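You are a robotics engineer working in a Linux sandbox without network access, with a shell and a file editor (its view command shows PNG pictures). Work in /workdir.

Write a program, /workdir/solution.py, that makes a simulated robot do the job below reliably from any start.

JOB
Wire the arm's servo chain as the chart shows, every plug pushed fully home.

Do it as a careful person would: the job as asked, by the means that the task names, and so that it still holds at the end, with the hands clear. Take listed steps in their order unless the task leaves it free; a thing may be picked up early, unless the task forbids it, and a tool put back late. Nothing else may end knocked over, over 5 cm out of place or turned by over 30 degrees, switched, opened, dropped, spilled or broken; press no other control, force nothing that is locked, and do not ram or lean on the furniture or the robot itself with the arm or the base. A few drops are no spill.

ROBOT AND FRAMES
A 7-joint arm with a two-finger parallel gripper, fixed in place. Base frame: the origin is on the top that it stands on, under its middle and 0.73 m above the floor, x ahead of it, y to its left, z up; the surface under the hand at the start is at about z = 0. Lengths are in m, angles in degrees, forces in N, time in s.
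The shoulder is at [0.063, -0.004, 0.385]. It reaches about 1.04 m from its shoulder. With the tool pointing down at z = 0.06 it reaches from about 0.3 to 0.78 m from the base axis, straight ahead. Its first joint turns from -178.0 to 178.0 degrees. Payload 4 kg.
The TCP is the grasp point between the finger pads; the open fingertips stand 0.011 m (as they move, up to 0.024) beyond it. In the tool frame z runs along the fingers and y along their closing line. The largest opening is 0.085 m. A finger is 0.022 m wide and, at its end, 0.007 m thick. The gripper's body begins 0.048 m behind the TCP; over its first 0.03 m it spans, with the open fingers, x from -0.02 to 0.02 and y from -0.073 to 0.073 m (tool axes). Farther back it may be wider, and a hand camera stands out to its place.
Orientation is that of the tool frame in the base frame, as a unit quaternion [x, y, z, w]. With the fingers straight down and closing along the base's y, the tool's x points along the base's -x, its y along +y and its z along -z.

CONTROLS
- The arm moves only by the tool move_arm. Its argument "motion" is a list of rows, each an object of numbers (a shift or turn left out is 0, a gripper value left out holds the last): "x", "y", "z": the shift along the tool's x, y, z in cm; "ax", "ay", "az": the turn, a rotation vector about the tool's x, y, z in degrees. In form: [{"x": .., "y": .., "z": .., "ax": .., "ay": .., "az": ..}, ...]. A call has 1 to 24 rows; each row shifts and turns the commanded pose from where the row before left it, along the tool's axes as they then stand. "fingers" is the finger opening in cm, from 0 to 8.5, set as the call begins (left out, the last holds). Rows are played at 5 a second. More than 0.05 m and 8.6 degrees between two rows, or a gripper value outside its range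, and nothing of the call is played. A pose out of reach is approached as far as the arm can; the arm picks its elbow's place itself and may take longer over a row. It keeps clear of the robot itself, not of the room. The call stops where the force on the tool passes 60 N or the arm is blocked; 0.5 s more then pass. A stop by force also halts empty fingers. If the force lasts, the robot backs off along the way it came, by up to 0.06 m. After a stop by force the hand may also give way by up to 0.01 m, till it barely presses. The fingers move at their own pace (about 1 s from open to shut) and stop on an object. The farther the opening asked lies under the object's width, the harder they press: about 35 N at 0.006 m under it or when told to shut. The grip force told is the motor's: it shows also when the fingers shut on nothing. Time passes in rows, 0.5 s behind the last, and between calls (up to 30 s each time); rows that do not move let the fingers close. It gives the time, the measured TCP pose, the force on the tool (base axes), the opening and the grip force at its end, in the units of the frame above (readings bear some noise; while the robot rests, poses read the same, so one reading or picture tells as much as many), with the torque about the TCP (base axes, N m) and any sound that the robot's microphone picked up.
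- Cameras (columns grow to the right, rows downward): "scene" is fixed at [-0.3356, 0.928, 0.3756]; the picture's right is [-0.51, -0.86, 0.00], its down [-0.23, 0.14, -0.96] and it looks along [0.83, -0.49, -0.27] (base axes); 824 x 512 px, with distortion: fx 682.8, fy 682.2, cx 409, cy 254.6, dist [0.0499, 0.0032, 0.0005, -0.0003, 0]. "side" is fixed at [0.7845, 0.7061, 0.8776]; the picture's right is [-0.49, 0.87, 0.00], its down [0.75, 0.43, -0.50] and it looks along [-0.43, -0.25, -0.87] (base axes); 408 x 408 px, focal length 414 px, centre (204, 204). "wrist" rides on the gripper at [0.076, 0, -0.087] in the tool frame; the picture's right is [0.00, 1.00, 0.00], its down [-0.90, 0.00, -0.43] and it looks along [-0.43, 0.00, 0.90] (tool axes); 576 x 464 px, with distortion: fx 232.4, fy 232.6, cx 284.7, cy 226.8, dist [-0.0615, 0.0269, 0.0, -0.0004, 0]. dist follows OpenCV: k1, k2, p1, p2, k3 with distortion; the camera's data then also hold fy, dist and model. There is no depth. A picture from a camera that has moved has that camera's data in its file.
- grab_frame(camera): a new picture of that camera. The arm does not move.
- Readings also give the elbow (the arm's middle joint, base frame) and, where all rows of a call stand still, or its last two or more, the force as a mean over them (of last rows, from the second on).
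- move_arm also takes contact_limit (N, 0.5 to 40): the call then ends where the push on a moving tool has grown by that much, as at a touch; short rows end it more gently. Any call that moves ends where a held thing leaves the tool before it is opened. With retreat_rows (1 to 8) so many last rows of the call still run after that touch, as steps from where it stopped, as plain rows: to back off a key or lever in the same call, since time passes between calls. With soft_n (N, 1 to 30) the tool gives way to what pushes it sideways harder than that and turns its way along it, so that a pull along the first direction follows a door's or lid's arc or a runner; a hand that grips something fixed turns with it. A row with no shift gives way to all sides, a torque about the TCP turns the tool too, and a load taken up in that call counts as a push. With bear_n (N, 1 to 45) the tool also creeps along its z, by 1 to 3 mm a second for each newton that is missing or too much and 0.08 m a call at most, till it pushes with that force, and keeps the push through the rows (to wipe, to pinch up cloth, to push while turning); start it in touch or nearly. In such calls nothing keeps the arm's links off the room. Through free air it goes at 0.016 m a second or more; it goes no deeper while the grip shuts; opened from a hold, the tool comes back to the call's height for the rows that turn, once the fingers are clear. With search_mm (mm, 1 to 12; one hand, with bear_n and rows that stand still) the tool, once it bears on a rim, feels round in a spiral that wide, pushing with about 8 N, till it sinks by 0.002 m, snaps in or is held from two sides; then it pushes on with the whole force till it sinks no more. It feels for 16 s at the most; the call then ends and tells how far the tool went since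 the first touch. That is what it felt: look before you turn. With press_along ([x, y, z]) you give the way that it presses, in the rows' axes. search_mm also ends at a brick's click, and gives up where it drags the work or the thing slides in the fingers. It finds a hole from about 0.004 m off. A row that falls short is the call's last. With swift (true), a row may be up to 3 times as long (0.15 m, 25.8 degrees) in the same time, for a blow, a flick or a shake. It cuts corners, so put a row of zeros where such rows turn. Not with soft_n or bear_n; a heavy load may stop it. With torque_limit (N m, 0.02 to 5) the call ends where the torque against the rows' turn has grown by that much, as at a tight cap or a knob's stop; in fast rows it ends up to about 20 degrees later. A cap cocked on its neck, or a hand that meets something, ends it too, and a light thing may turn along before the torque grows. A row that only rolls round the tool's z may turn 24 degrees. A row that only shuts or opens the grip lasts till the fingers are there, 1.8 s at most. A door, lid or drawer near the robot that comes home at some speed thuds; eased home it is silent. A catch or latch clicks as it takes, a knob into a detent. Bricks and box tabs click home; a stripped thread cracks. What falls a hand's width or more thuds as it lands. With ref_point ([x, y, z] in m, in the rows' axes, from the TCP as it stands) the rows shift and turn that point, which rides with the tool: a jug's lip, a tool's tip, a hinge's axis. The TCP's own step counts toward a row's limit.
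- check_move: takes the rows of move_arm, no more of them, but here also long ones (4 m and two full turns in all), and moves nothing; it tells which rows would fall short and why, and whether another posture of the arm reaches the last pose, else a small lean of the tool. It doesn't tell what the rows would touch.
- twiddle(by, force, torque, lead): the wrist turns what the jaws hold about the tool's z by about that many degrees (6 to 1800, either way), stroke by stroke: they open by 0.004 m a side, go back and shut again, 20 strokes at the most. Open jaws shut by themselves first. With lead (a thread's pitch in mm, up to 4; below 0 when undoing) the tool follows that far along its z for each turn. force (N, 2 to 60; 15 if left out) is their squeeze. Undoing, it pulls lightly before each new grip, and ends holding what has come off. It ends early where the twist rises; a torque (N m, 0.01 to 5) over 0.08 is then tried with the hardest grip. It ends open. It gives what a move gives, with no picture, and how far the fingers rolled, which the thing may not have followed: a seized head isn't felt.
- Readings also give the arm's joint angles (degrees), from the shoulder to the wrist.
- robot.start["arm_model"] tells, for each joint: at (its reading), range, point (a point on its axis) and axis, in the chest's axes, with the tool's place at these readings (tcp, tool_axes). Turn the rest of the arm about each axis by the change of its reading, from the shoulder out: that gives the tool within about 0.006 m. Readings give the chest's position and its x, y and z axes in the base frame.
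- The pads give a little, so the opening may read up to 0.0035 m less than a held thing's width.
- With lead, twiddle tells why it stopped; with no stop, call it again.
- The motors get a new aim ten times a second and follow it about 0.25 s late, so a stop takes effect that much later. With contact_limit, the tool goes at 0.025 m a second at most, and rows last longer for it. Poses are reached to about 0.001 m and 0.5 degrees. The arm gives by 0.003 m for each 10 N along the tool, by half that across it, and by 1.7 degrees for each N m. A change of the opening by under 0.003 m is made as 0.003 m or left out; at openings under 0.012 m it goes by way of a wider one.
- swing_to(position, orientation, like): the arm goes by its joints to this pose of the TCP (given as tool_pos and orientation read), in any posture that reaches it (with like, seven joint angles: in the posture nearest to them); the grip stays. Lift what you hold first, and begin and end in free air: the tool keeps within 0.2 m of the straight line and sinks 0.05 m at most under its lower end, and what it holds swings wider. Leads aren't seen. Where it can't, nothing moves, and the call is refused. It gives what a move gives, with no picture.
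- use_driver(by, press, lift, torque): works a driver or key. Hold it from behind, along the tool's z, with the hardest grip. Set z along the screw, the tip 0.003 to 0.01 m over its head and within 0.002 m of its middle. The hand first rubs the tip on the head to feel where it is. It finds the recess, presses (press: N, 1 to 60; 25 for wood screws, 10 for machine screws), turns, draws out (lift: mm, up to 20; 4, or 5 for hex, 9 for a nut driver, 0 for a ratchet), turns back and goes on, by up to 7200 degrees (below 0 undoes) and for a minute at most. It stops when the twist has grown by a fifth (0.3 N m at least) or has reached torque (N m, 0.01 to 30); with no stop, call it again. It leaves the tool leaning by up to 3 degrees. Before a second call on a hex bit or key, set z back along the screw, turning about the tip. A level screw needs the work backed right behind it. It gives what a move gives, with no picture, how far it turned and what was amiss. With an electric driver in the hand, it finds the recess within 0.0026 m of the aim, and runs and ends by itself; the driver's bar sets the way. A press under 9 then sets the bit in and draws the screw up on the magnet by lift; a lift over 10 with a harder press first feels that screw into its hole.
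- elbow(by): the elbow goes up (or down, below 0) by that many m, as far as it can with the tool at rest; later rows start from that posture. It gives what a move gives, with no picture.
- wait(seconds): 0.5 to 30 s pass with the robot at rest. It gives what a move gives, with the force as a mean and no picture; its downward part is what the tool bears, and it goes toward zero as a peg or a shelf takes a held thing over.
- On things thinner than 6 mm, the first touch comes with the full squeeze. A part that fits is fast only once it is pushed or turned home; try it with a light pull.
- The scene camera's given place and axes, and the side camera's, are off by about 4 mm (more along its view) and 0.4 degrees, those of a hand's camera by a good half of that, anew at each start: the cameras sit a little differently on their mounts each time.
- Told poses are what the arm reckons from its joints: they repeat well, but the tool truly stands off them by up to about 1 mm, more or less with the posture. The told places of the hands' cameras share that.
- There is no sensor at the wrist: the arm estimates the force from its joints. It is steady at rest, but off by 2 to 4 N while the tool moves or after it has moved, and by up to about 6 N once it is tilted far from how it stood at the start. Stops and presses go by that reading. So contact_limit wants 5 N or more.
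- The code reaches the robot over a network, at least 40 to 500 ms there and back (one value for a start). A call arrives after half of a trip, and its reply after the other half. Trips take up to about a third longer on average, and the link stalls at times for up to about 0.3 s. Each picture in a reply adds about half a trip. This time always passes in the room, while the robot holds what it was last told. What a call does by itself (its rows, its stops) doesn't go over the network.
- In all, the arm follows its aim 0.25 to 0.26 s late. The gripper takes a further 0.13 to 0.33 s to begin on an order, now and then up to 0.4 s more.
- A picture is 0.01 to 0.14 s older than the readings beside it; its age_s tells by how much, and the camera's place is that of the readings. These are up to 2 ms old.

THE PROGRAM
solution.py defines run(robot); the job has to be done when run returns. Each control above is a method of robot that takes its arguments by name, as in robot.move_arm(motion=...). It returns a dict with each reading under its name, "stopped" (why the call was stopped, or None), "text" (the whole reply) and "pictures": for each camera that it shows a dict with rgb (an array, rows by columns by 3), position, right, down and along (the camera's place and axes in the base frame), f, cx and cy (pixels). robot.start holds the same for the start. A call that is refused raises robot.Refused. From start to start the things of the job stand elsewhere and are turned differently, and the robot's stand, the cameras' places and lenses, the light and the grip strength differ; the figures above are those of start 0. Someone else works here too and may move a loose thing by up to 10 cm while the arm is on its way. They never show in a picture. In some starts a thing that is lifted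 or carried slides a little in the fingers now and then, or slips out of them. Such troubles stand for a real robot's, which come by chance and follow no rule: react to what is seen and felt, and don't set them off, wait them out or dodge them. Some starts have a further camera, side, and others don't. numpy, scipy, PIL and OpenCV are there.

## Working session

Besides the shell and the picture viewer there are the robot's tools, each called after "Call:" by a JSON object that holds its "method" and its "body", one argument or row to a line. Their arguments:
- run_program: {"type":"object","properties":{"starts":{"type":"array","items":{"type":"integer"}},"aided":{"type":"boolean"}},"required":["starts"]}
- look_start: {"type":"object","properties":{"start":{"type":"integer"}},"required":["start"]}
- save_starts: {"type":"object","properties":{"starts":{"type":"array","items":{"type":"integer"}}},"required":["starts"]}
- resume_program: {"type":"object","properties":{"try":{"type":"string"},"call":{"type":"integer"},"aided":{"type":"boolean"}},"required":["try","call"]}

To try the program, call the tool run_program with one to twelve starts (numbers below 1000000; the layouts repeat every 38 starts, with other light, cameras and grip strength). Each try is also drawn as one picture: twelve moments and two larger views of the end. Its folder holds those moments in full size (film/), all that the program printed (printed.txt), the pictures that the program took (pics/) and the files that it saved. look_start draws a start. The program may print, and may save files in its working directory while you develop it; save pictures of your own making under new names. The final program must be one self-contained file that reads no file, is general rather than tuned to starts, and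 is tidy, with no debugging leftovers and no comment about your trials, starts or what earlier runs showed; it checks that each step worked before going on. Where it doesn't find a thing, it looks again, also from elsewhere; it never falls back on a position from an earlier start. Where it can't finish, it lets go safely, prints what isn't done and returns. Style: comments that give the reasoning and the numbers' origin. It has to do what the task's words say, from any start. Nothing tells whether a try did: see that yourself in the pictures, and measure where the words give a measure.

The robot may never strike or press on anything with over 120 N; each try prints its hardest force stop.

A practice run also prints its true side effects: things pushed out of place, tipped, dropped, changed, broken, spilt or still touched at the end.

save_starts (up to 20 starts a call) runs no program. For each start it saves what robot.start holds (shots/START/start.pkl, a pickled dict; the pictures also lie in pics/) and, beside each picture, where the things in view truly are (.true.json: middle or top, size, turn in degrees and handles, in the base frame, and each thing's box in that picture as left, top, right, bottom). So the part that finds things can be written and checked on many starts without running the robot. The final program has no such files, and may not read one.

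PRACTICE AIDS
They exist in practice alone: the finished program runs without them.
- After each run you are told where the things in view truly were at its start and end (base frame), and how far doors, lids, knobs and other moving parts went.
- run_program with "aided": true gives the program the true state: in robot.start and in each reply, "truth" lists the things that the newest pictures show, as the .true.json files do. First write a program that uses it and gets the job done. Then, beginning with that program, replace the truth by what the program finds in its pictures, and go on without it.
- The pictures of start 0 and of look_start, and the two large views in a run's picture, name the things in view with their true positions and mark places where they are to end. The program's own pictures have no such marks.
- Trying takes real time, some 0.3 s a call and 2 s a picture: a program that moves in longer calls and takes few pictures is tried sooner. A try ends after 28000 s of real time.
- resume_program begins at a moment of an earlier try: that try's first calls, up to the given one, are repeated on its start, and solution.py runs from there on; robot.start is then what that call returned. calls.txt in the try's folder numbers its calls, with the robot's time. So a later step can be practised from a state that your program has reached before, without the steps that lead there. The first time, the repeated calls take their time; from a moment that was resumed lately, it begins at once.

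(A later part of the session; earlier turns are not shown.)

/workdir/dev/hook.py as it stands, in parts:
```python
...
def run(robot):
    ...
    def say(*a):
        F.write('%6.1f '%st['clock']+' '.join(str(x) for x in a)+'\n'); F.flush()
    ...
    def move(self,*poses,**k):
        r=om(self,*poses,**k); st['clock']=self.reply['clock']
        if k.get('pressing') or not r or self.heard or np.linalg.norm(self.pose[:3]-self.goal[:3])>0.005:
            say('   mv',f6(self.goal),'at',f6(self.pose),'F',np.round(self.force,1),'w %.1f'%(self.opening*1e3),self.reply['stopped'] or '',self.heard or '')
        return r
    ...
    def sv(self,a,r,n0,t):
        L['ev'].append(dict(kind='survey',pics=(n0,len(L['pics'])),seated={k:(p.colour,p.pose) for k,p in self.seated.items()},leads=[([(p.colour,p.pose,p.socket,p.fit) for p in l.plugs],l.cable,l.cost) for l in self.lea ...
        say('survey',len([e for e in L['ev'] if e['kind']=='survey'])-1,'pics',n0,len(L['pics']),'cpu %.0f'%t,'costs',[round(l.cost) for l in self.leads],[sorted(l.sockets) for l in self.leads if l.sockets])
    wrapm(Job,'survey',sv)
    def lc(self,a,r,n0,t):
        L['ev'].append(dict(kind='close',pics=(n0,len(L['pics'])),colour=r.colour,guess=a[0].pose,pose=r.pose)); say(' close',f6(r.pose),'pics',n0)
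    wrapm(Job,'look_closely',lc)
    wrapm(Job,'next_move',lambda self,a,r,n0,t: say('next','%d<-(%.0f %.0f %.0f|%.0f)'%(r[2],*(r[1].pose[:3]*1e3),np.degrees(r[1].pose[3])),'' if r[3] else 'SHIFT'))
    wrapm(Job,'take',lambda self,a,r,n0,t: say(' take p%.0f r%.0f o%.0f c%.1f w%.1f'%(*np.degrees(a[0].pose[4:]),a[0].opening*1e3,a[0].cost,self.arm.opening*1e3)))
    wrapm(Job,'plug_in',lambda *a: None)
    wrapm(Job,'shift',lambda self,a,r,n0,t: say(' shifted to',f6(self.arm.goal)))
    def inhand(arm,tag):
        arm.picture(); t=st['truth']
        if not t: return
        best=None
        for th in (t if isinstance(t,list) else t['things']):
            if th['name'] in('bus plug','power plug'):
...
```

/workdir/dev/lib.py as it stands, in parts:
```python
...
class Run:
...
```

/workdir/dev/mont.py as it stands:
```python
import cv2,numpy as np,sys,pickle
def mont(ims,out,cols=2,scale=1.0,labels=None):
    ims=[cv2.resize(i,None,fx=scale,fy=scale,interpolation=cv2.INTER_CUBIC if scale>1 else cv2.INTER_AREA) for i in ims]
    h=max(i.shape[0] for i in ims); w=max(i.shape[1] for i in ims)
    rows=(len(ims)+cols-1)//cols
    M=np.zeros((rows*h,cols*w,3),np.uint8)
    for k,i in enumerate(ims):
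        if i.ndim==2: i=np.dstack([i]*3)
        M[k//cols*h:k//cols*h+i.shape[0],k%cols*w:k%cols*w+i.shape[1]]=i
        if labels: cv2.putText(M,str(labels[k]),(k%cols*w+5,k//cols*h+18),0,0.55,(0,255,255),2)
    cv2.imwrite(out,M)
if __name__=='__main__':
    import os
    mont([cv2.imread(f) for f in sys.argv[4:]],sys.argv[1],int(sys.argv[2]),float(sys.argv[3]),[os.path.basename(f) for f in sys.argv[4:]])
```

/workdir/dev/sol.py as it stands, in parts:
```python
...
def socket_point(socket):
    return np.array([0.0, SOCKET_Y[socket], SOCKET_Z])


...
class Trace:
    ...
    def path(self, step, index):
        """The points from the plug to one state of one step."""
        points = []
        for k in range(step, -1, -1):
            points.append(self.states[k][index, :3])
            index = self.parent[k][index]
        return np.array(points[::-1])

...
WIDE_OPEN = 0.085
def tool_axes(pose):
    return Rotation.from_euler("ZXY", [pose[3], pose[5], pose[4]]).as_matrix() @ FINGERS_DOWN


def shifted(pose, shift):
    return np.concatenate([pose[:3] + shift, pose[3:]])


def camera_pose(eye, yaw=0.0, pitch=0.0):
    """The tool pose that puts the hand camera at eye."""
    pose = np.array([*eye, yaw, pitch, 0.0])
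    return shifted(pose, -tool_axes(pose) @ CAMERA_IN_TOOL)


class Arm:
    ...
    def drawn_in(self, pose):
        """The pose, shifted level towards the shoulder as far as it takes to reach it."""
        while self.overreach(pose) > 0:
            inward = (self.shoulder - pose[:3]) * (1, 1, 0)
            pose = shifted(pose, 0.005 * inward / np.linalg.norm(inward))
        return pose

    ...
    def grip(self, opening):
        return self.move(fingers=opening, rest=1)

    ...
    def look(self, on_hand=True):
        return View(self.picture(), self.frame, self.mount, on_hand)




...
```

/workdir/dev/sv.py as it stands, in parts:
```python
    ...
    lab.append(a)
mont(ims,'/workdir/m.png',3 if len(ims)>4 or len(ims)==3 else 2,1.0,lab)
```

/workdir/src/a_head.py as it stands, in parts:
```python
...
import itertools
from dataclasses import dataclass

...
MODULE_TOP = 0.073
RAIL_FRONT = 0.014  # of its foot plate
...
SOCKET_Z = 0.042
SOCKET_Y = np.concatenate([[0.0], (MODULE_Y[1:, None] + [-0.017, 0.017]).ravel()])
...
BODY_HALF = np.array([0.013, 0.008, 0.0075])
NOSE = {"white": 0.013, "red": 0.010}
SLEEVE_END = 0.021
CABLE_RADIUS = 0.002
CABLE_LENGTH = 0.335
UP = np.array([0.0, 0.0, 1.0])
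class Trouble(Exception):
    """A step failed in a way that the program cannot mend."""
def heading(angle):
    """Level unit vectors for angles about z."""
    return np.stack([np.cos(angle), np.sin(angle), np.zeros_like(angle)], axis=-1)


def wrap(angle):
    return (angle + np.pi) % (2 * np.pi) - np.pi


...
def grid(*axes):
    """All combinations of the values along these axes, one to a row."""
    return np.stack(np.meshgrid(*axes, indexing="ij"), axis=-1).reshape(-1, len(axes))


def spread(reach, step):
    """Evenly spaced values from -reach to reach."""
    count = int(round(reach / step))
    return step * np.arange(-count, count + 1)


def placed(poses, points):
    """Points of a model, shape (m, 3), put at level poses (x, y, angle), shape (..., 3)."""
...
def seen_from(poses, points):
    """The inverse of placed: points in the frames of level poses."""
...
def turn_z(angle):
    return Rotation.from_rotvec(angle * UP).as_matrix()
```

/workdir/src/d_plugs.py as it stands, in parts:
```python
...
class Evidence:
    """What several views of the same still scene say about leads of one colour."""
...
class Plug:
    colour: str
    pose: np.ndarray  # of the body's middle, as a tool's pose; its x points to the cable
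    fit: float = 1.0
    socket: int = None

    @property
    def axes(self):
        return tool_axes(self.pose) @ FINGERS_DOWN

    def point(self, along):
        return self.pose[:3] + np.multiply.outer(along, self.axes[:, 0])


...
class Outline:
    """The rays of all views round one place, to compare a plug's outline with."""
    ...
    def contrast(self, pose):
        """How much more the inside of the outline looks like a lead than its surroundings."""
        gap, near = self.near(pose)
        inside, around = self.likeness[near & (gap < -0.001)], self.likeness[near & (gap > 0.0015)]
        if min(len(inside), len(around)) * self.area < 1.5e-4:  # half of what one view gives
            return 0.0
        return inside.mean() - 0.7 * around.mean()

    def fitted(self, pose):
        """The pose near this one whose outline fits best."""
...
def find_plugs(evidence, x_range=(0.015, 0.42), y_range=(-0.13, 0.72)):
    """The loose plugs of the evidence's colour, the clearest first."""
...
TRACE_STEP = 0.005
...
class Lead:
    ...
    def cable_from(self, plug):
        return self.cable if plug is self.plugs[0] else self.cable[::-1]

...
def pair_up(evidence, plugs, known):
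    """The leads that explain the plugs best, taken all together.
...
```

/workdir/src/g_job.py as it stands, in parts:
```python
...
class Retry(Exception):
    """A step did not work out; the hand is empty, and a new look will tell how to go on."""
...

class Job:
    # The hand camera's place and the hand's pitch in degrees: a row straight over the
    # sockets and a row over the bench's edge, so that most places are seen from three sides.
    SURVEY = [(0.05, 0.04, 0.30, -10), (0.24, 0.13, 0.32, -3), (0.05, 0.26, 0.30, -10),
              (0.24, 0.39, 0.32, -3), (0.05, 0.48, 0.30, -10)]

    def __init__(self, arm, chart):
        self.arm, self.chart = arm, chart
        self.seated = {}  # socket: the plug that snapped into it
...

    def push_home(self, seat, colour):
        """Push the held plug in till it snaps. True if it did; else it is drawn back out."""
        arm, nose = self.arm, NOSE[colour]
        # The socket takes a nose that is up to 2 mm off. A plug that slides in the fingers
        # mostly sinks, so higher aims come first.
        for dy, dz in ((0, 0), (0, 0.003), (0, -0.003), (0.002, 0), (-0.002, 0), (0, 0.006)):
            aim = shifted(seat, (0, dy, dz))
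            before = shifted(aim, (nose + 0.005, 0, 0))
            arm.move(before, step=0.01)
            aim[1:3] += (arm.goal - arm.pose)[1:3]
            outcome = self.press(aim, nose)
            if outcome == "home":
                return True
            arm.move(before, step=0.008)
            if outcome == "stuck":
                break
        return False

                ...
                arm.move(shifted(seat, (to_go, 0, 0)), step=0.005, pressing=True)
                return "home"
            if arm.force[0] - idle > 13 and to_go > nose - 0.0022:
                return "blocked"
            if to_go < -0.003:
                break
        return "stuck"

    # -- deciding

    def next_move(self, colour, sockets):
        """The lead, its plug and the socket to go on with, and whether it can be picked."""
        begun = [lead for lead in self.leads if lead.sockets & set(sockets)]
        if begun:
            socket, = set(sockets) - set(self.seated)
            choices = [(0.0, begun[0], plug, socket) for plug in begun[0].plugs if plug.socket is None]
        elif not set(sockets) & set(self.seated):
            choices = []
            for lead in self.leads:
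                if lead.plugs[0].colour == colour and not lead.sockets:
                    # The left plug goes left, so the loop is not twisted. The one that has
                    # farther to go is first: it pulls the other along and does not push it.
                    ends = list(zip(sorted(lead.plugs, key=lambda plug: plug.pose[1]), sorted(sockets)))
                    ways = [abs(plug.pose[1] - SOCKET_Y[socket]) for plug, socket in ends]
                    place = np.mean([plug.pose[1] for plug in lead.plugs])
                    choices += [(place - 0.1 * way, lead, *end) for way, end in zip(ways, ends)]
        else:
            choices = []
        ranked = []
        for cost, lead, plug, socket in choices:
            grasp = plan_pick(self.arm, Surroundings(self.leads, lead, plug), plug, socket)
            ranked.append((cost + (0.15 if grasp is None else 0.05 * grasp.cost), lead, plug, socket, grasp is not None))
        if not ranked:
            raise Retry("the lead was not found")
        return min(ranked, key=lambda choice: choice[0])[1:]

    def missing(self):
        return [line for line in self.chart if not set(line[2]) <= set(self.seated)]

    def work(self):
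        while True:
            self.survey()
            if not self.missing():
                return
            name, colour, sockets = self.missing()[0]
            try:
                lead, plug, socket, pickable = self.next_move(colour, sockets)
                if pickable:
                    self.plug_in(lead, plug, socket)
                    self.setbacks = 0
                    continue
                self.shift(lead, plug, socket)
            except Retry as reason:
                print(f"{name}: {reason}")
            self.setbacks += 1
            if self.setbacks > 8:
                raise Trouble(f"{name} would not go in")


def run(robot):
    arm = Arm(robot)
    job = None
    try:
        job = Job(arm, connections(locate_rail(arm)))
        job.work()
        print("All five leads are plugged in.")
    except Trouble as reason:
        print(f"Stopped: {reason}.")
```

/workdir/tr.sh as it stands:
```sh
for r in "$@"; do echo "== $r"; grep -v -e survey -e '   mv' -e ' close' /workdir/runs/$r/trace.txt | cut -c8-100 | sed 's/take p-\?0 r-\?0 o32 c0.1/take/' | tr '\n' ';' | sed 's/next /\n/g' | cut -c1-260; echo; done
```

```bash
cd /workdir; cat > src/f_plan.py <<'E'


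# ---------------------------------------------------------------------------- planning

FINGERTIP = 0.0235  # beyond the TCP, at the openings used here
# The hand's outline at heights above the fingertips: its half width across the closing
# line, and how far it stands out beyond a pad along that line.
HAND_HEIGHTS = np.array([0.0, 0.025, 0.037, 0.044, 0.050, 0.070, 0.087])
HAND_ACROSS = np.array([0.011, 0.011, 0.0135, 0.0135, 0.0195, 0.0195, 0.0375])
HAND_BEYOND = np.array([0.007, 0.010, 0.016, 0.025, 0.033, 0.045, 0.050])
RAIL_EDGES = np.vstack([grid([x], np.arange(-0.05, 0.58, 0.004), [z]) for x, z in
                        ((RAIL_FRONT, 0.008), (0.0, 0.03), (0.0, 0.052), (0.0, MODULE_TOP))])
PLUG_WIDTH = 2 * BODY_HALF[1]


@dataclass
class Grasp:
    pose: np.ndarray
    opening: float
    width: float  # of what the pads close on
    cost: float
    entry: np.ndarray = None  # from the pose to where the open jaws come down

    @property
    def way_in(self):
        """Down beside the thing, level till over it, and down round it."""
        return [shifted(self.pose, self.entry), shifted(self.pose, self.entry[2] * UP), self.pose]


def hand_pose(point, yaw, pitch, roll, opening, lowest=0.002):
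    """The tool pose with the fingertips round a point, and no corner of them under `lowest`."""
    pose = np.array([*point, yaw, pitch, roll])
    dip = 0.011 * abs(np.sin(pitch)) + (opening / 2 + 0.007) * abs(np.sin(roll))
    # 2.5 mm under a plug's axis the tips hold it well and still pass over cables on the bench.
    pose[2] = max(point[2] - 0.0025, dip + lowest)
    return shifted(pose, -FINGERTIP * tool_axes(pose)[:, 2])


def plug_points(plug):
    """Points on a plug's upper edges, from its nose to the stiff start of its cable."""
    local = np.vstack([grid(spread(0.013, 0.0065), spread(0.008, 0.008), [0.0075]),
                       grid([-0.025, -0.019, 0.019], spread(0.005, 0.005), [0.004]),
                       [[0.028, 0.0, 0.0]]])
    return plug.pose[:3] + local @ plug.axes.T


def crowding(gap):
    """The cost of passing something by this gap. Places are seen to 1 or 2 mm."""
    return np.inf if gap < 0.0015 else 100 * max(0.006 - gap, 0)


class Surroundings:
    """What may be in the way of one plug: hard things, and cables that give way."""

    def __init__(self, leads, lead, plug):
        plugs = [other for each in leads for other in each.plugs if other is not plug]
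        self.hard = np.vstack([RAIL_EDGES] + [plug_points(other) for other in plugs])
        own = lead.cable_from(plug)[round(0.12 / TRACE_STEP):]
        self.cables = np.vstack([own] + [each.cable for each in leads if each is not lead])
        # Traced heights are good to about 2 mm; what is that low lies on the bench.
        self.cables[self.cables[:, 2] < 0.0055, 2] = CABLE_RADIUS

    @staticmethod
    def gap(points, radius, pose, opening, beyond):
        """How far the nearest point above the fingertips is from the hand or its inside."""
        x, y, z = ((points - pose[:3]) @ tool_axes(pose)).T
        height = FINGERTIP - z + radius
        beside = np.maximum(np.abs(x) - np.interp(height, HAND_HEIGHTS, HAND_ACROSS),
                            np.abs(y) - opening / 2 - np.interp(height, HAND_HEIGHTS, beyond))
        return (beside - radius)[height > -0.0005].min(initial=1.0)

    def hard_gap(self, pose, opening):
        return self.gap(self.hard, 0.0, pose, opening, HAND_BEYOND)

    def cable_gap(self, pose, opening, under=np.inf):
        """Only the jaws count: the flanks above them just nudge a cable aside."""
        cables = self.cables[self.cables[:, 2] < under]
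        return self.gap(cables, CABLE_RADIUS, pose, opening, np.minimum(HAND_BEYOND, 0.007))

    def entered(self, arm, grasp, top):
        """The grasp with its best entry and whole cost; `top` is the height of the thing.

        Another cable must never get between the jaws: it catches on the fingers' joints,
        and the hand tears its plugs out. So where one hangs over the thing, the jaws come
        down beside it and push it away with their outsides.
        """
        pose, opening = grasp.pose, grasp.opening
        cost = grasp.cost + crowding(self.hard_gap(pose, opening))
        if cost == np.inf or not arm.reaches(pose):
            return replace(grasp, cost=np.inf)
        ways = [(crowding(self.cable_gap(pose, opening)), np.zeros(3))]
        tips = pose[2] - FINGERTIP * np.cos(pose[4]) * np.cos(pose[5])
        for angle in range(0, 360, 30) if ways[0][0] > 0.3 else ():
            # Along the thing the jaws go astride it; from elsewhere they pass over it.
            lift = max(top + 0.002 - tips, 0.0) if angle % 180 else 0.0
            left_behind = crowding(self.cable_gap(pose, opening, under=tips + lift + 0.004))
            for length in np.arange(0.008, 0.05, 0.008) if left_behind < np.inf else ():
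                entry = length * heading(pose[3] + np.radians(angle)) + lift * UP
                there = shifted(pose, entry)
                if self.hard_gap(there, opening) < 0.002 or not arm.reaches(there):
                    break
                landing = crowding(self.cable_gap(there, opening) - 0.001)
                ways.append((0.15 + 12 * length + left_behind + landing, entry))
        extra, entry = min(ways, key=lambda way: way[0])
        return replace(grasp, cost=cost + extra, entry=entry)

    def over_nose(self, plug, moved):
        """How far the plug, so moved, must be drawn back to rise without hooking a cable."""
        x, y, z = ((self.cables - plug.pose[:3] - moved) @ plug.axes).T
        over = (np.abs(y) < 0.014) & (z > -0.003) & (x > -0.032) & (x < 0.0)
        return (x[over] + 0.036).max(initial=0.0)

    def carry_height(self, start, end):
        """A height for a plug's axis that takes it over all cables between two places."""
        way = np.linspace(start[:2], end[:2], 30)
        near = distance.cdist(self.cables[:, :2], way).min(axis=1) < 0.045
        return np.clip(self.cables[near, 2].max(initial=0.0) + 0.022, SOCKET_Z + 0.004, 0.085)


def seat_pose(arm, plug, hold, socket):
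    """The tool pose that has the plug, taken at `hold`, home in a socket; None if there is none.

    The pads centre a plug, but friction keeps it leaning in them as it was taken.
    """
    in_hand = (plug.pose[:3] - hold[:3]) @ tool_axes(hold) * (1, 0, 1)
    home = socket_point(socket) + (BODY_HALF[0], 0, 0)
    # The red plug's pin is round, so the hand may lean about it to reach farther.
    rolls = np.radians([0, -6, 6, -12, 12, -18, 18, -24, 24])
    for roll in rolls if plug.colour == "red" else [hold[5] - plug.pose[5]]:
        pose = np.array([*home, 0.0, hold[4] - plug.pose[4], roll])
        pose = shifted(pose, -tool_axes(pose) @ in_hand)
        x, _, z = (np.array([0.0, home[1], MODULE_TOP]) - pose[:3]) @ tool_axes(pose)
        clears_module = -x - np.interp(FINGERTIP - z, HAND_HEIGHTS, HAND_ACROSS) > 0.001
        if clears_module and arm.reaches(shifted(pose, (0.04, 0, 0))):
            return pose
    return None


def plan_pick(arm, around, plug, socket):
    """The best grasp that takes the plug from where it lies into the socket, or None."""
    grasps = []
    for roll, pitch, along, opening in itertools.product(
            np.radians([0, -8, 8, -15, 15]), np.radians([0, -6, 6, -12, 12]),
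            (0.004, 0.008), (0.032, 0.026, 0.022)):
        # Square on and with the pads on most of the body, the plug stays put under the push.
        cost = 5 * abs(roll) + abs(pitch) + 80 * (along - 0.004) + 20 * (0.032 - opening)
        pose = hand_pose(plug.point(along), *(plug.pose[3:] + (0, pitch, roll)), opening)
        grasps.append(Grasp(pose, opening, PLUG_WIDTH, cost))
    best = Grasp(None, 0.0, 0.0, np.inf)
    for grasp in sorted(grasps, key=lambda grasp: grasp.cost):
        if grasp.cost < best.cost and seat_pose(arm, plug, grasp.pose, socket) is not None:
            grasp = around.entered(arm, grasp, plug_points(plug)[:, 2].max())
            best = min(best, grasp, key=lambda grasp: grasp.cost)
    return best if best.cost < np.inf else None


def holds_for_shift(arm, around, lead, plug):
    """The best hold at each of some places on a plug and on the cable behind it."""
    cable = lead.cable_from(plug)
    places = [(plug.point(along), plug.pose[3], PLUG_WIDTH, 5 * abs(along))
              for along in (0.003, -0.008, 0.013)]
    for step in range(3, 21, 2):
        tangent = cable[step + 2] - cable[step - 2]
        yaw = np.arctan2(tangent[1], tangent[0])
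        places.append((cable[step], yaw, 2 * CABLE_RADIUS, 0.3 + 0.03 * step))
    leans = grid(np.radians([0, -25, 25]), np.radians([0, -15, 15, -30, 30]), np.radians([0, -8, 8, -15, 15]))
    holds = []
    for point, yaw, width, cost in places:
        best = Grasp(None, 0.0, 0.0, np.inf)
        for skew, pitch, roll in sorted(leans, key=lambda lean: np.abs(lean) @ (1, 1, 2)):
            opening = width + 0.012 + 0.026 * abs(skew)
            facing = wrap(2 * (yaw + skew)) / 2  # either way round will do
            grasp = Grasp(hand_pose(point, facing, pitch, roll, opening, lowest=0.0003), opening, width,
                          cost + abs(skew) + abs(pitch) + 2 * abs(roll))
            if grasp.cost < best.cost:
                grasp = around.entered(arm, grasp, point[2] + width / 2)
                best = min(best, grasp, key=lambda grasp: grasp.cost)
        if best.cost < np.inf:
            holds.append(best)
    return holds


def plan_shift(arm, around, lead, plug):
    """A hold, and a pose to drag it to, that leave the plug free to be picked; or None."""
    places = []
    obstacles = np.vstack([around.hard, around.cables])[:, :2]
    for dx, dy, turn in grid(spread(0.09, 0.015), spread(0.09, 0.015), [0.0, 0.5, 1.0]):
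        yaw = plug.pose[3] - turn * np.clip(plug.pose[3], -np.pi / 2, np.pi / 2)
        x, y = plug.pose[:2] + (dx, dy)
        moved = Plug(plug.colour, np.array([x, y, BODY_HALF[2], yaw, 0, 0]))
        slack = CABLE_LENGTH - np.linalg.norm(moved.point(SLEEVE_END) - lead.cable_from(plug)[-1])
        if not (0.05 < x < 0.21 and -0.03 < y < 0.59) or np.hypot(dx, dy) < 0.02 or slack < 0.08:
            continue
        pose = hand_pose(moved.point(0.004), yaw, 0, 0, 0.032)
        gap = min(around.hard_gap(pose, 0.032), around.cable_gap(pose, 0.032),
                  distance.cdist(plug_points(moved)[:, :2], obstacles).min())
        cost = (6 * np.hypot(dx, dy) + 0.4 * abs(yaw - plug.pose[3]) + 0.8 * max(abs(yaw) - 1.4, 0)
                + 60 * max(0.015 - gap, 0) + 20 * max(arm.overreach(pose) + 0.015, 0))
        places.append((cost, moved))
    places.sort(key=lambda place: place[0])
    plans = []
    for grasp in sorted(holds_for_shift(arm, around, lead, plug), key=lambda grasp: grasp.cost)[:6]:
        held = seen_from(plug.pose[[0, 1, 3]], grasp.pose[None, :3])
        for cost, moved in places[:40]:
            end = np.array([*placed(moved.pose[[0, 1, 3]], held)[0], *grasp.pose[3:]])
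            end[3] += moved.pose[3] - plug.pose[3]
            way = np.linspace(grasp.pose, end, 8)
            if arm.reaches(end) and min(around.hard_gap(pose, grasp.width) for pose in way) > 0:
                # A cable that the hand runs into is pushed along, and springs back after.
                touches = [around.cable_gap(pose, grasp.width) < 0 for pose in way]
                pushed = np.linalg.norm((way[-1] - way[np.argmax(touches[2:] + [True]) + 1])[:2])
                plans.append((grasp.cost + cost + 20 * pushed, grasp, end))
    return min(plans, key=lambda plan: plan[0])[1:] if plans else None
E
sed -i 's/from dataclasses import dataclass/from dataclasses import dataclass, replace/' src/a_head.py
python - <<'E'
p='/workdir/src/g_job.py'; s=open(p).read()
a=s.index('class Job:')
s=s[:a]+'''def socket_ends(lead, sockets):
    """Which plug goes to which socket, so that the loop between them is not twisted."""
    steps = np.diff(lead.cable, axis=0)
    angles = np.unwrap(np.arctan2(steps[:, 1], steps[:, 0]))
    # From the first socket along the rail, a loop turns left by half a turn.
    leftwards = angles[-1] - angles[0] + 3 * (lead.plugs[1].pose[1] - lead.plugs[0].pose[1])
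    return list(zip(lead.plugs, sorted(sockets, reverse=bool(leftwards < 0))))


class Job:
    # The hand camera's place and the hand's pitch in degrees: a row straight over the
    # sockets and a row over the bench's edge, so that most places are seen from three sides.
    SURVEY = [(0.05, 0.04, 0.30, -10), (0.24, 0.13, 0.32, -3), (0.05, 0.26, 0.30, -10),
              (0.24, 0.39, 0.32, -3), (0.05, 0.48, 0.30, -10)]
    GUARD = 8  # N: above the force reading's drift, and about what pulls a plug out

    def __init__(self, arm, chart):
        self.arm, self.chart = arm, chart
        self.seated = {}  # socket: the plug that snapped into it
        self.leads = []
        self.setbacks = 0  # since the last plug went in

    # -- looking

    def survey(self):
        """Find all five leads anew; if one is missing, look again from between the places."""
        arm = self.arm
        for offset in ((0, 0, 0), (0.06, 0.09, -0.06), (0.03, -0.10, -0.03)):
            views = []
            for *eye, pitch in self.SURVEY if arm.goal[1] < 0.26 else self.SURVEY[::-1]:
                pose = arm.drawn_in(camera_pose(np.add(eye, offset), 0.0, np.radians(pitch)))
                arm.move(pose, fingers=WIDE_OPEN)
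                views.append(arm.look())
            leads = []
            for colour in ("red", "white"):
                evidence = Evidence(views, colour)
                self.check_seated(evidence)
                plugs = [plug for plug in self.seated.values() if plug.colour == colour]
                loose = [plug for plug in find_plugs(evidence)
                         if all(np.linalg.norm(plug.pose[:3] - other.pose[:3]) > 0.02 for other in plugs)]
                leads += pair_up(evidence, plugs + loose, self.leads)
            if len(leads) == len(self.chart):
                break
        self.leads = leads

    def check_seated(self, evidence):
        """Note how far each seated plug stands out, and forget those that have come out."""
        for socket, plug in list(self.seated.items()):
            if plug.colour == evidence.colour:
                outline = Outline(evidence, plug.pose[:3], 0.001)
                gaps = np.arange(0.0, NOSE[plug.colour], 0.001)
                fits = [outline.contrast(shifted(plug.pose, (gap, 0, 0))) for gap in gaps]
                plug.gap = gaps[np.argmax(fits)]
                if max(fits) < 0.3:  # 0.6 to 0.9 with a plug, about 0 without
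                    print(f"The plug has come out of socket {socket}.")
                    del self.seated[socket]

    def look_closely(self, plug, pose):
        """The plug as two near views show it; the second is from over the grasp's pose."""
        arm, axes = self.arm, tool_axes(pose)
        over = shifted(pose, -0.085 * axes[:, 2])  # the open fingers stay above the modules
        aside = min((shifted(over, 0.06 * side * axes[:, 1] + 0.015 * UP) for side in (-1, 1)), key=arm.overreach)
        views = []
        for place in (aside, over):
            arm.move(arm.drawn_in(place))
            views.append(arm.look())
        outline = Outline(Evidence(views, plug.colour), plug.pose[:3], 0.001)
        pose = outline.fitted(plug.pose)
        if outline.contrast(pose) < 0.55 or np.linalg.norm((pose - plug.pose)[:2]) > 0.006:
            raise Retry("the plug is no longer where it was seen")
        if pose[2] < BODY_HALF[2] + 0.002:
            pose[[2, 4, 5]] = BODY_HALF[2], 0.0, 0.0
        return Plug(plug.colour, pose)

    # -- handling

    def take(self, grasp):
        arm, way = self.arm, grasp.way_in
        back = -tool_axes(grasp.pose)[:, 2]
        arm.move(shifted(way[0], 0.075 * back), fingers=grasp.opening, rest=2)
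        landed = arm.move(*way, contact_limit=10)
        if landed:
            arm.grip(0.0)
        if not landed or not grasp.width - 0.0035 < arm.opening < grasp.width + 0.003:
            self.let_go(grasp.opening)
            raise Retry("the fingers did not close on the lead alone")

    def let_go(self, opening):
        """Open no wider than needed, and leave along the fingers without tearing at a cable."""
        arm, here = self.arm, self.arm.goal
        for wider in (0.0, 0.015, 0.03):
            arm.grip(opening + wider)
            if arm.move(shifted(here, -0.1 * tool_axes(here)[:, 2]), contact_limit=self.GUARD):
                return
            arm.move(here, contact_limit=self.GUARD)
        raise Trouble("the hand is caught in a cable")

    def shift(self, lead, plug):
        """Drag a plug along the bench to where it can be picked."""
        around = Surroundings(self.leads, lead, plug)
        plan = plan_shift(self.arm, around, lead, plug)
        if plan is None:
            raise Retry("no way to get at the plug")
        grasp, end = plan
        self.look_closely(plug, grasp.pose)
        self.take(grasp)
        self.arm.move(shifted(grasp.pose, 0.002 * UP), shifted(end, 0.002 * UP), contact_limit=self.GUARD)
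        # A plug that its cable turns back may jam between jaws that open only a little.
        roomy = [opening for opening in (0.038, 0.048) if around.hard_gap(end, opening) > 0]
        self.let_go(max([grasp.opening] + roomy))

    def plug_in(self, lead, seen, socket):
        arm, around = self.arm, Surroundings(self.leads, lead, seen)
        plug = self.look_closely(seen, plan_pick(arm, around, seen, socket).pose)
        grasp = plan_pick(arm, around, plug, socket)
        if grasp is None:
            return self.shift(lead, seen)
        seat = seat_pose(arm, plug, grasp.pose, socket)
        self.take(grasp)
        # The plug lies in the hand as the hand really stood, but centred between the pads.
        missed = (arm.pose - grasp.pose)[:3] @ tool_axes(grasp.pose) * (1, 0, 1)
        seat = shifted(seat, tool_axes(seat) @ missed)
        # Out as the jaws came in, but never nose first, and back from under any cable.
        tail = heading(plug.pose[3])
        out = grasp.entry - min(grasp.entry @ tail, 0.0) * tail
        free = arm.drawn_in(shifted(grasp.pose, out + around.over_nose(plug, out) * tail + 0.001 * UP))
        front = shifted(seat, (NOSE[plug.colour] + 0.012, 0, 0))
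        rise = around.carry_height(free, front)
        way = [grasp.way_in[1], shifted(grasp.pose, out), free,
               shifted(free, max(rise - plug.pose[2] - out[2], 0) * UP),
               shifted(front, (rise - SOCKET_Z) * UP), front]
        carried = arm.move(*way, contact_limit=self.GUARD)
        if arm.opening < 0.01:
            self.let_go(0.026)
            raise Retry("the plug slipped out of the fingers")
        if carried and self.push_home(seat, plug.colour):
            pose = np.array([BODY_HALF[0], SOCKET_Y[socket], SOCKET_Z, 0, 0, seat[5] * (plug.colour == "red")])
            self.seated[socket] = Plug(plug.colour, pose, socket=socket)
            self.let_go(0.026)
            return
        # Lay it back where it was, to take it afresh.
        above = arm.goal.copy()
        above[2] = max(above[2], way[3][2])
        arm.move(above, way[3], shifted(free, -out[2] * UP), contact_limit=self.GUARD)
        self.let_go(grasp.opening)
        raise Retry("the plug did not sit right in the fingers" if carried else "the cable was caught")

'''+s[s.index('    def push_home'):s.index('    # -- deciding')]+'''    # -- deciding

    def next_move(self, colour, sockets):
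        """The lead, its plug and the socket to go on with, and whether it can be picked."""
        begun = [lead for lead in self.leads if lead.sockets & set(sockets)]
        loose = [lead for lead in self.leads if lead.plugs[0].colour == colour and not lead.sockets]
        if begun:
            socket, = set(sockets) - set(self.seated)
            choices = [(0.0, begun[0], plug, socket) for plug in begun[0].plugs if plug.socket is None]
        elif not set(sockets) & set(self.seated):
            # The loops advance along the rail, so the first lead is the next to be buried.
            # The plug with farther to go is first: it pulls its mate along and does not push it.
            choices = [(np.mean([end.pose[1] for end in lead.plugs]) - 0.1 * abs(plug.pose[1] - SOCKET_Y[socket]),
                        lead, plug, socket) for lead in loose for plug, socket in socket_ends(lead, sockets)]
        else:
            choices = []
        ranked = []
        for cost, lead, plug, socket in choices:
            grasp = plan_pick(self.arm, Surroundings(self.leads, lead, plug), plug, socket)
            ranked.append((cost + 0.015 * (3 if grasp is None else grasp.cost), lead, plug, socket, grasp is not None))
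        if not ranked:
            raise Retry("the lead was not found")
        return min(ranked, key=lambda choice: choice[0])[1:]

    def missing(self):
        return [line for line in self.chart if not set(line[2]) <= set(self.seated)]

    def work(self):
        while True:
            self.survey()
            if not self.missing():
                return
            name, colour, sockets = self.missing()[0]
            try:
                lead, plug, socket, pickable = self.next_move(colour, sockets)
                if pickable and self.setbacks % 3 != 2:
                    self.plug_in(lead, plug, socket)
                    if socket in self.seated:
                        self.setbacks = 0
                        continue
                else:
                    self.shift(lead, plug)
            except Retry as reason:
                print(f"{name}: {reason}")
            self.setbacks += 1
            if self.setbacks > 6:
                raise Trouble(f"{name} would not go in")


'''+s[s.index('def run(robot)'):]
open(p,'w').write(s)
p='/workdir/src/d_plugs.py'; s=open(p).read()
s=s.replace("    socket: int = None\n","    socket: int = None\n    gap: float = 0.0  # between a seated plug and its socket\n")
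open(p,'w').write(s)
p='/workdir/dev/hook.py'; s=open(p).read()
s=s.replace("say(' take p%.0f r%.0f o%.0f c%.1f w%.1f'%(*np.degrees(a[0].pose[4:]),a[0].opening*1e3,a[0].cost,self.arm.opening*1e3))","say(' take p%.0f r%.0f o%.0f c%.1f w%.1f'%(*np.degrees(a[0].pose[4:]),a[0].opening*1e3,a[0].cost,self.arm.opening*1e3)+(' e%.0f,%.0f,%.0f'%tuple(turn_z(-a[0].pose[3])@a[0].entry*1e3) if a[0].entry.any() else ''))")
s=s.replace("""            say('   mv',""","""            if not r or any('snap' not in h for h in self.heard): say(' !'+('stop%.0f'%np.linalg.norm(self.force) if not r else '')+','.join(h[7:] for h in self.heard))
            say('   mv',""")
open(p,'w').write(s)
E
sed -i 's/c0.1\/take/c0.0\/take/' tr.sh; sh mk.sh; cd dev; cat > t11.py <<'E'
from lib import *
class A:
    def reaches(s,p): return True
    def overreach(s,p): return -1
def leads_of(r,k):
    return [Lead(tuple(Plug(c,p,f,s) for c,p,s,f in pl),cab,c) for pl,cab,c in r.surveys[k]['leads']]
if __name__=='__main__':
  for name,ks in (('012_start0',(4,5)),('012_start1',(3,4,6,7,8)),('012_start4',(3,5,7))):
    r=Run(name)
    for k in ks:
        leads=leads_of(r,k)
        for l in leads:
            for p in l.plugs:
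                if p.socket is None and p.pose[1]<0.33:
                    t=time.time(); ar=Surroundings(leads,l,p); g=plan_pick(A(),ar,p,3)
                    print(name,k,np.round(p.pose[:3]*1e3),round(np.degrees(p.pose[3])),None if g is None else ('c%.2f o%.0f'%(g.cost,g.opening*1e3),np.round(np.degrees(g.pose[4:]-p.pose[4:])),np.round(turn_z(-g.pose[3])@g.entry*1e3)),'%.1fs'%(time.time()-t))
E
python t11.py
```

```text
012_start0 4 [ 86. 237.   9.] 3 ('c0.00 o32', array([0., 0.]), array([0., 0., 0.])) 0.0s
012_start0 4 [ 85. 284.  11.] 4 ('c0.79 o32', array([0., 0.]), array([48., -0.,  0.])) 0.1s
012_start0 5 [ 74. 288.  16.] -31 None 0.3s
012_start1 3 [ 70. 283.   9.] 16 None 0.0s
012_start1 3 [ 91. 294.  10.] 12 None 0.1s
012_start1 3 [ 86. 117.  10.] 48 ('c0.00 o32', array([0., 0.]), array([0., 0., 0.])) 0.0s
012_start1 4 [ 82. 301.  10.] -10 ('c2.18 o32', array([ 12., -15.]), array([16., -0.,  0.])) 0.0s
012_start1 4 [ 68. 286.  10.] -24 None 0.0s
012_start1 6 [ 84. 303.   8.] -19 None 0.0s
012_start1 6 [ 68. 286.  10.] -25 None 0.0s
012_start1 7 [ 65. 288.  13.] -26 None 0.1s
012_start1 8 [114. 304.   9.] -55 ('c1.54 o22', array([0., 8.]), array([0., 0., 0.])) 0.1s
012_start4 3 [108. 249.   9.] 7 ('c0.00 o32', array([0., 0.]), array([0., 0., 0.])) 0.0s
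012_start4 3 [103. 297.  10.] 7 ('c1.63 o32', array([12., -8.]), array([48., -0.,  0.])) 0.2s
012_start4 3 [ 40. 134.   9.] 29 ('c0.10 o32', array([6., 0.]), array([0., 0., 0.])) 0.0s
012_start4 5 [108. 249.   9.] 7 ('c0.00 o32', array([0., 0.]), array([0., 0., 0.])) 0.0s
012_start4 5 [102. 297.   9.] 7 None 0.2s
012_start4 5 [ 42. 137.   9.] 31 ('c0.10 o32', array([6., 0.]), array([0., 0., 0.])) 0.0s
012_start4 7 [ 90. 301.   9.] -40 ('c0.72 o32', array([0., 0.]), array([ 0., 32., 13.])) 0.1s
```

```bash
cd /workdir/dev; cat > t12.py <<'E'
from t11 import *
def sketch(leads,p,g=None,sc=4000,R=0.07):
    im=np.full((int(2*R*sc),int(2*R*sc),3),255,np.uint8)
    px=lambda q:(int((R-(q[1]-p.pose[1]))*sc),int((R-(q[0]-p.pose[0]))*sc))
    for l in leads:
        for i,q in enumerate(l.cable):
            cv2.circle(im,px(q),7,(int(min(255,q[2]*6000)),120,int(max(0,255-q[2]*6000))),-1)
            if i%2==0: cv2.putText(im,'%.0f'%(q[2]*1e3),(px(q)[0]+8,px(q)[1]+4),0,0.4,(0,0,0))
        for o in l.plugs:
            c=o.pose[:3]+np.array([[-.013,-.008,0],[.013,-.008,0],[.013,.008,0],[-.013,.008,0]])@o.axes.T
            cv2.polylines(im,[np.array([px(q) for q in c])],True,(0,0,0),2 if o is p else 1)
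            c=o.pose[:3]+np.array([[-.026,-.006,0],[-.013,-.006,0],[-.013,.006,0],[-.026,.006,0]])@o.axes.T
            cv2.polylines(im,[np.array([px(q) for q in c])],True,(90,90,90),1)
    for w,col in ((g.way_in[0],(0,200,0)),(g.pose,(0,100,0))) if g else ():
        for s in(-1,1):
            c=w[:3]+np.array([[x,s*(g.opening/2+y),FINGERTIP] for x,y in((-.011,0),(.011,0),(.011,.007),(-.011,.007))])@tool_axes(w).T
            cv2.polylines(im,[np.array([px(q) for q in c])],True,col,2)
    return im
if __name__=='__main__':
  ims=[]
  for name,k,xy in (('012_start0',5,(74,288)),('012_start1',4,(82,301)),('012_start4',5,(102,297))):
    r=Run(name); leads=leads_of(r,k)
    l,p=min(((l,p) for l in leads for p in l.plugs),key=lambda a:np.linalg.norm(a[1].pose[:2]*1e3-xy))
    ar=Surroundings(leads,l,p); pose=hand_pose(p.point(.004),*p.pose[3:],.026); top=plug_points(p)[:,2].max()
    print(np.round(np.degrees(p.pose[3:])),'top',top,'hard',ar.hard_gap(pose,.026),'under',ar.cable_gap(pose,.026,top+.006),ar.cable_gap(pose,.026,pose[2]-FINGERTIP+.004))
    ims.append(sketch(leads,p))
  mont(ims,'/workdir/m.png',3,1.0,['a','b','c'])
E
python t12.py
```

```text
[-31.  12.   4.] top 0.026176311056052524 hard 0.03198431439311236 under -0.009413709037302032 0.05516520114278119
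[-10.   6.  -9.] top 0.02013536043250563 hard -0.006416563370383222 under 0.0013398913347618694 0.023396131819523026
[ 7.  1. -9.] top 0.01793399229741495 hard 0.021236775125825454 under -0.0129246536454897 0.034154699976904596
```

View /workdir/m.png

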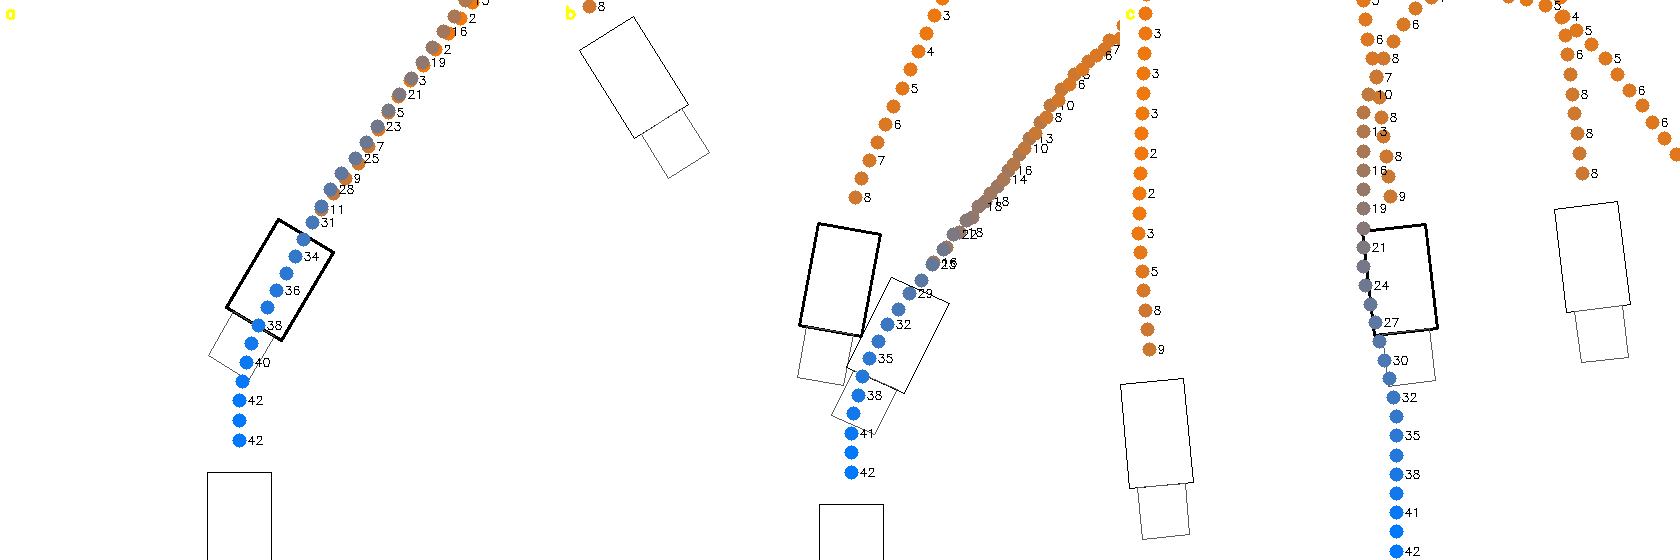

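```bash
cd /workdir; awk '$2>342 && $2<354' runs/012_start0/calls.txt; cp solution.py /tmp/keep.py; cat > solution.py <<'E'
import numpy as np
def run(robot):
    def shot():
        robot.grab_frame(camera='wrist'); robot.grab_frame(camera='scene')
    print(robot.start['tool_pos'],robot.start['grip_width'])
    shot()
    r=robot.move_arm(motion=[{'x':0}],fingers=3.8); shot()
    for i in range(3):
        r=robot.move_arm(motion=[{'z':-3.3}]); print(r['ft_force'],r['grip_width']); shot()
E
```

```text
202 343.4 s move_arm
203 343.5 s grab_frame
204 344.4 s move_arm
205 347.5 s move_arm
206 350.0 s move_arm
207 351.2 s move_arm
208 352.8 s move_arm
209 352.9 s grab_frame
```

Call:
{"method": "resume_program", "body": {
  "try": "012_start0",
  "call": 205
}}

```text
start 0: the program ran to its end; ended at 354 s after 14 calls; force stops 0; side effects: chain lead is still touched; picture: runs/013_start0/film.png
truly, at the start (base frame, m): power lead middle [0.614, 0.551, 0.003]; power plug middle [0.598, 0.446, 0.008], turned 158.0 degrees; power plug middle [0.553, 0.464, 0.008], turned 158.0 degrees; bus lead middle [0.427, 0.568, 0.003]; bus plug middle [0.458, 0.465, 0.008], turned -176.0 degrees; bus plug middle [0.41, 0.462, 0.008], turned -176.0 degrees; bus lead middle [0.328, 0.503, 0.003]; bus plug middle [0.357, 0.399, 0.008], turned -177.0 degrees; bus plug middle [0.309, 0.397, 0.008], turned -177.0 degrees; bus lead middle [0.181, 0.55, 0.004]; bus plug middle [0.208, 0.446, 0.008], turned -178.0 degrees; bus plug middle [0.159, 0.444, 0.008], turned -179.0 degrees; bus lead middle [0.137, 0.473, 0.003]; bus plug middle [0.192, 0.38, 0.008], turned -164.0 degrees; bus plug middle [0.146, 0.366, 0.008], turned -162.0 degrees; wiring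 chart middle [0.345, 0.107, 0.133], turned 169.0 degrees
truly, at the end (base frame, m): power lead middle [0.55, 0.427, 0.022]; power plug middle [0.595, 0.327, 0.042], turned 180.0 degrees; power plug middle [0.507, 0.327, 0.042], turned -180.0 degrees; bus lead middle [0.352, 0.397, 0.083]; bus plug middle [0.473, 0.326, 0.042], turned -179.0 degrees; bus plug middle [0.295, 0.327, 0.045], turned -173.0 degrees; bus lead middle [0.381, 0.454, 0.013]; bus plug middle [0.399, 0.325, 0.042], turned 180.0 degrees; bus plug middle [0.259, 0.425, 0.008], turned 123.0 degrees; bus lead middle [0.181, 0.55, 0.004]; bus plug middle [0.208, 0.446, 0.008], turned -178.0 degrees; bus plug middle [0.159, 0.444, 0.008], turned -179.0 degrees; bus lead middle [0.137, 0.473, 0.003]; bus plug middle [0.192, 0.38, 0.008], turned -164.0 degrees; bus plug middle [0.146, 0.366, 0.008], turned -162.0 degrees; wiring chart middle [0.345, 0.107, 0.133], turned 169.0 degrees
[0.2649, 0.4336, 0.037] 0.0158
[2.5, -2.2, -3.0] 0.0382
[2.4, -3.3, -2.6] 0.0385
[3.5, -7.7, -11.1] 0.0389
```

```bash
cd /workdir/dev; python - <<'E'
from lib import *
fs=sorted(glob.glob('/workdir/runs/013_start0/pics/*.png'),key=lambda f:int(os.path.basename(f).split('_')[0]))
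print([os.path.basename(f) for f in fs][-12:])
w=[cv2.resize(cv2.imread(f)[170:410,165:405],None,fx=2,fy=2,interpolation=cv2.INTER_CUBIC) for f in fs if 'wrist' in f][-5:]
s=[cv2.resize(cv2.imread(f)[170:410,420:660],None,fx=2,fy=2,interpolation=cv2.INTER_CUBIC) for f in fs if 'scene' in f][-5:]
g=lambda im:(255*(im/255.)**0.6).astype(np.uint8)
mont([g(i) for i in [w[0],w[1],w[2],w[4],s[0],s[1],s[2],s[4]]],'/workdir/m.png',4,0.85,list('01240124'))
E
```

```text
['236_wrist.png', '237_scene.png', '239_wrist.png', '240_scene.png', '242_wrist.png', '243_scene.png', '245_wrist.png', '246_scene.png', '248_wrist.png', '249_scene.png']
```

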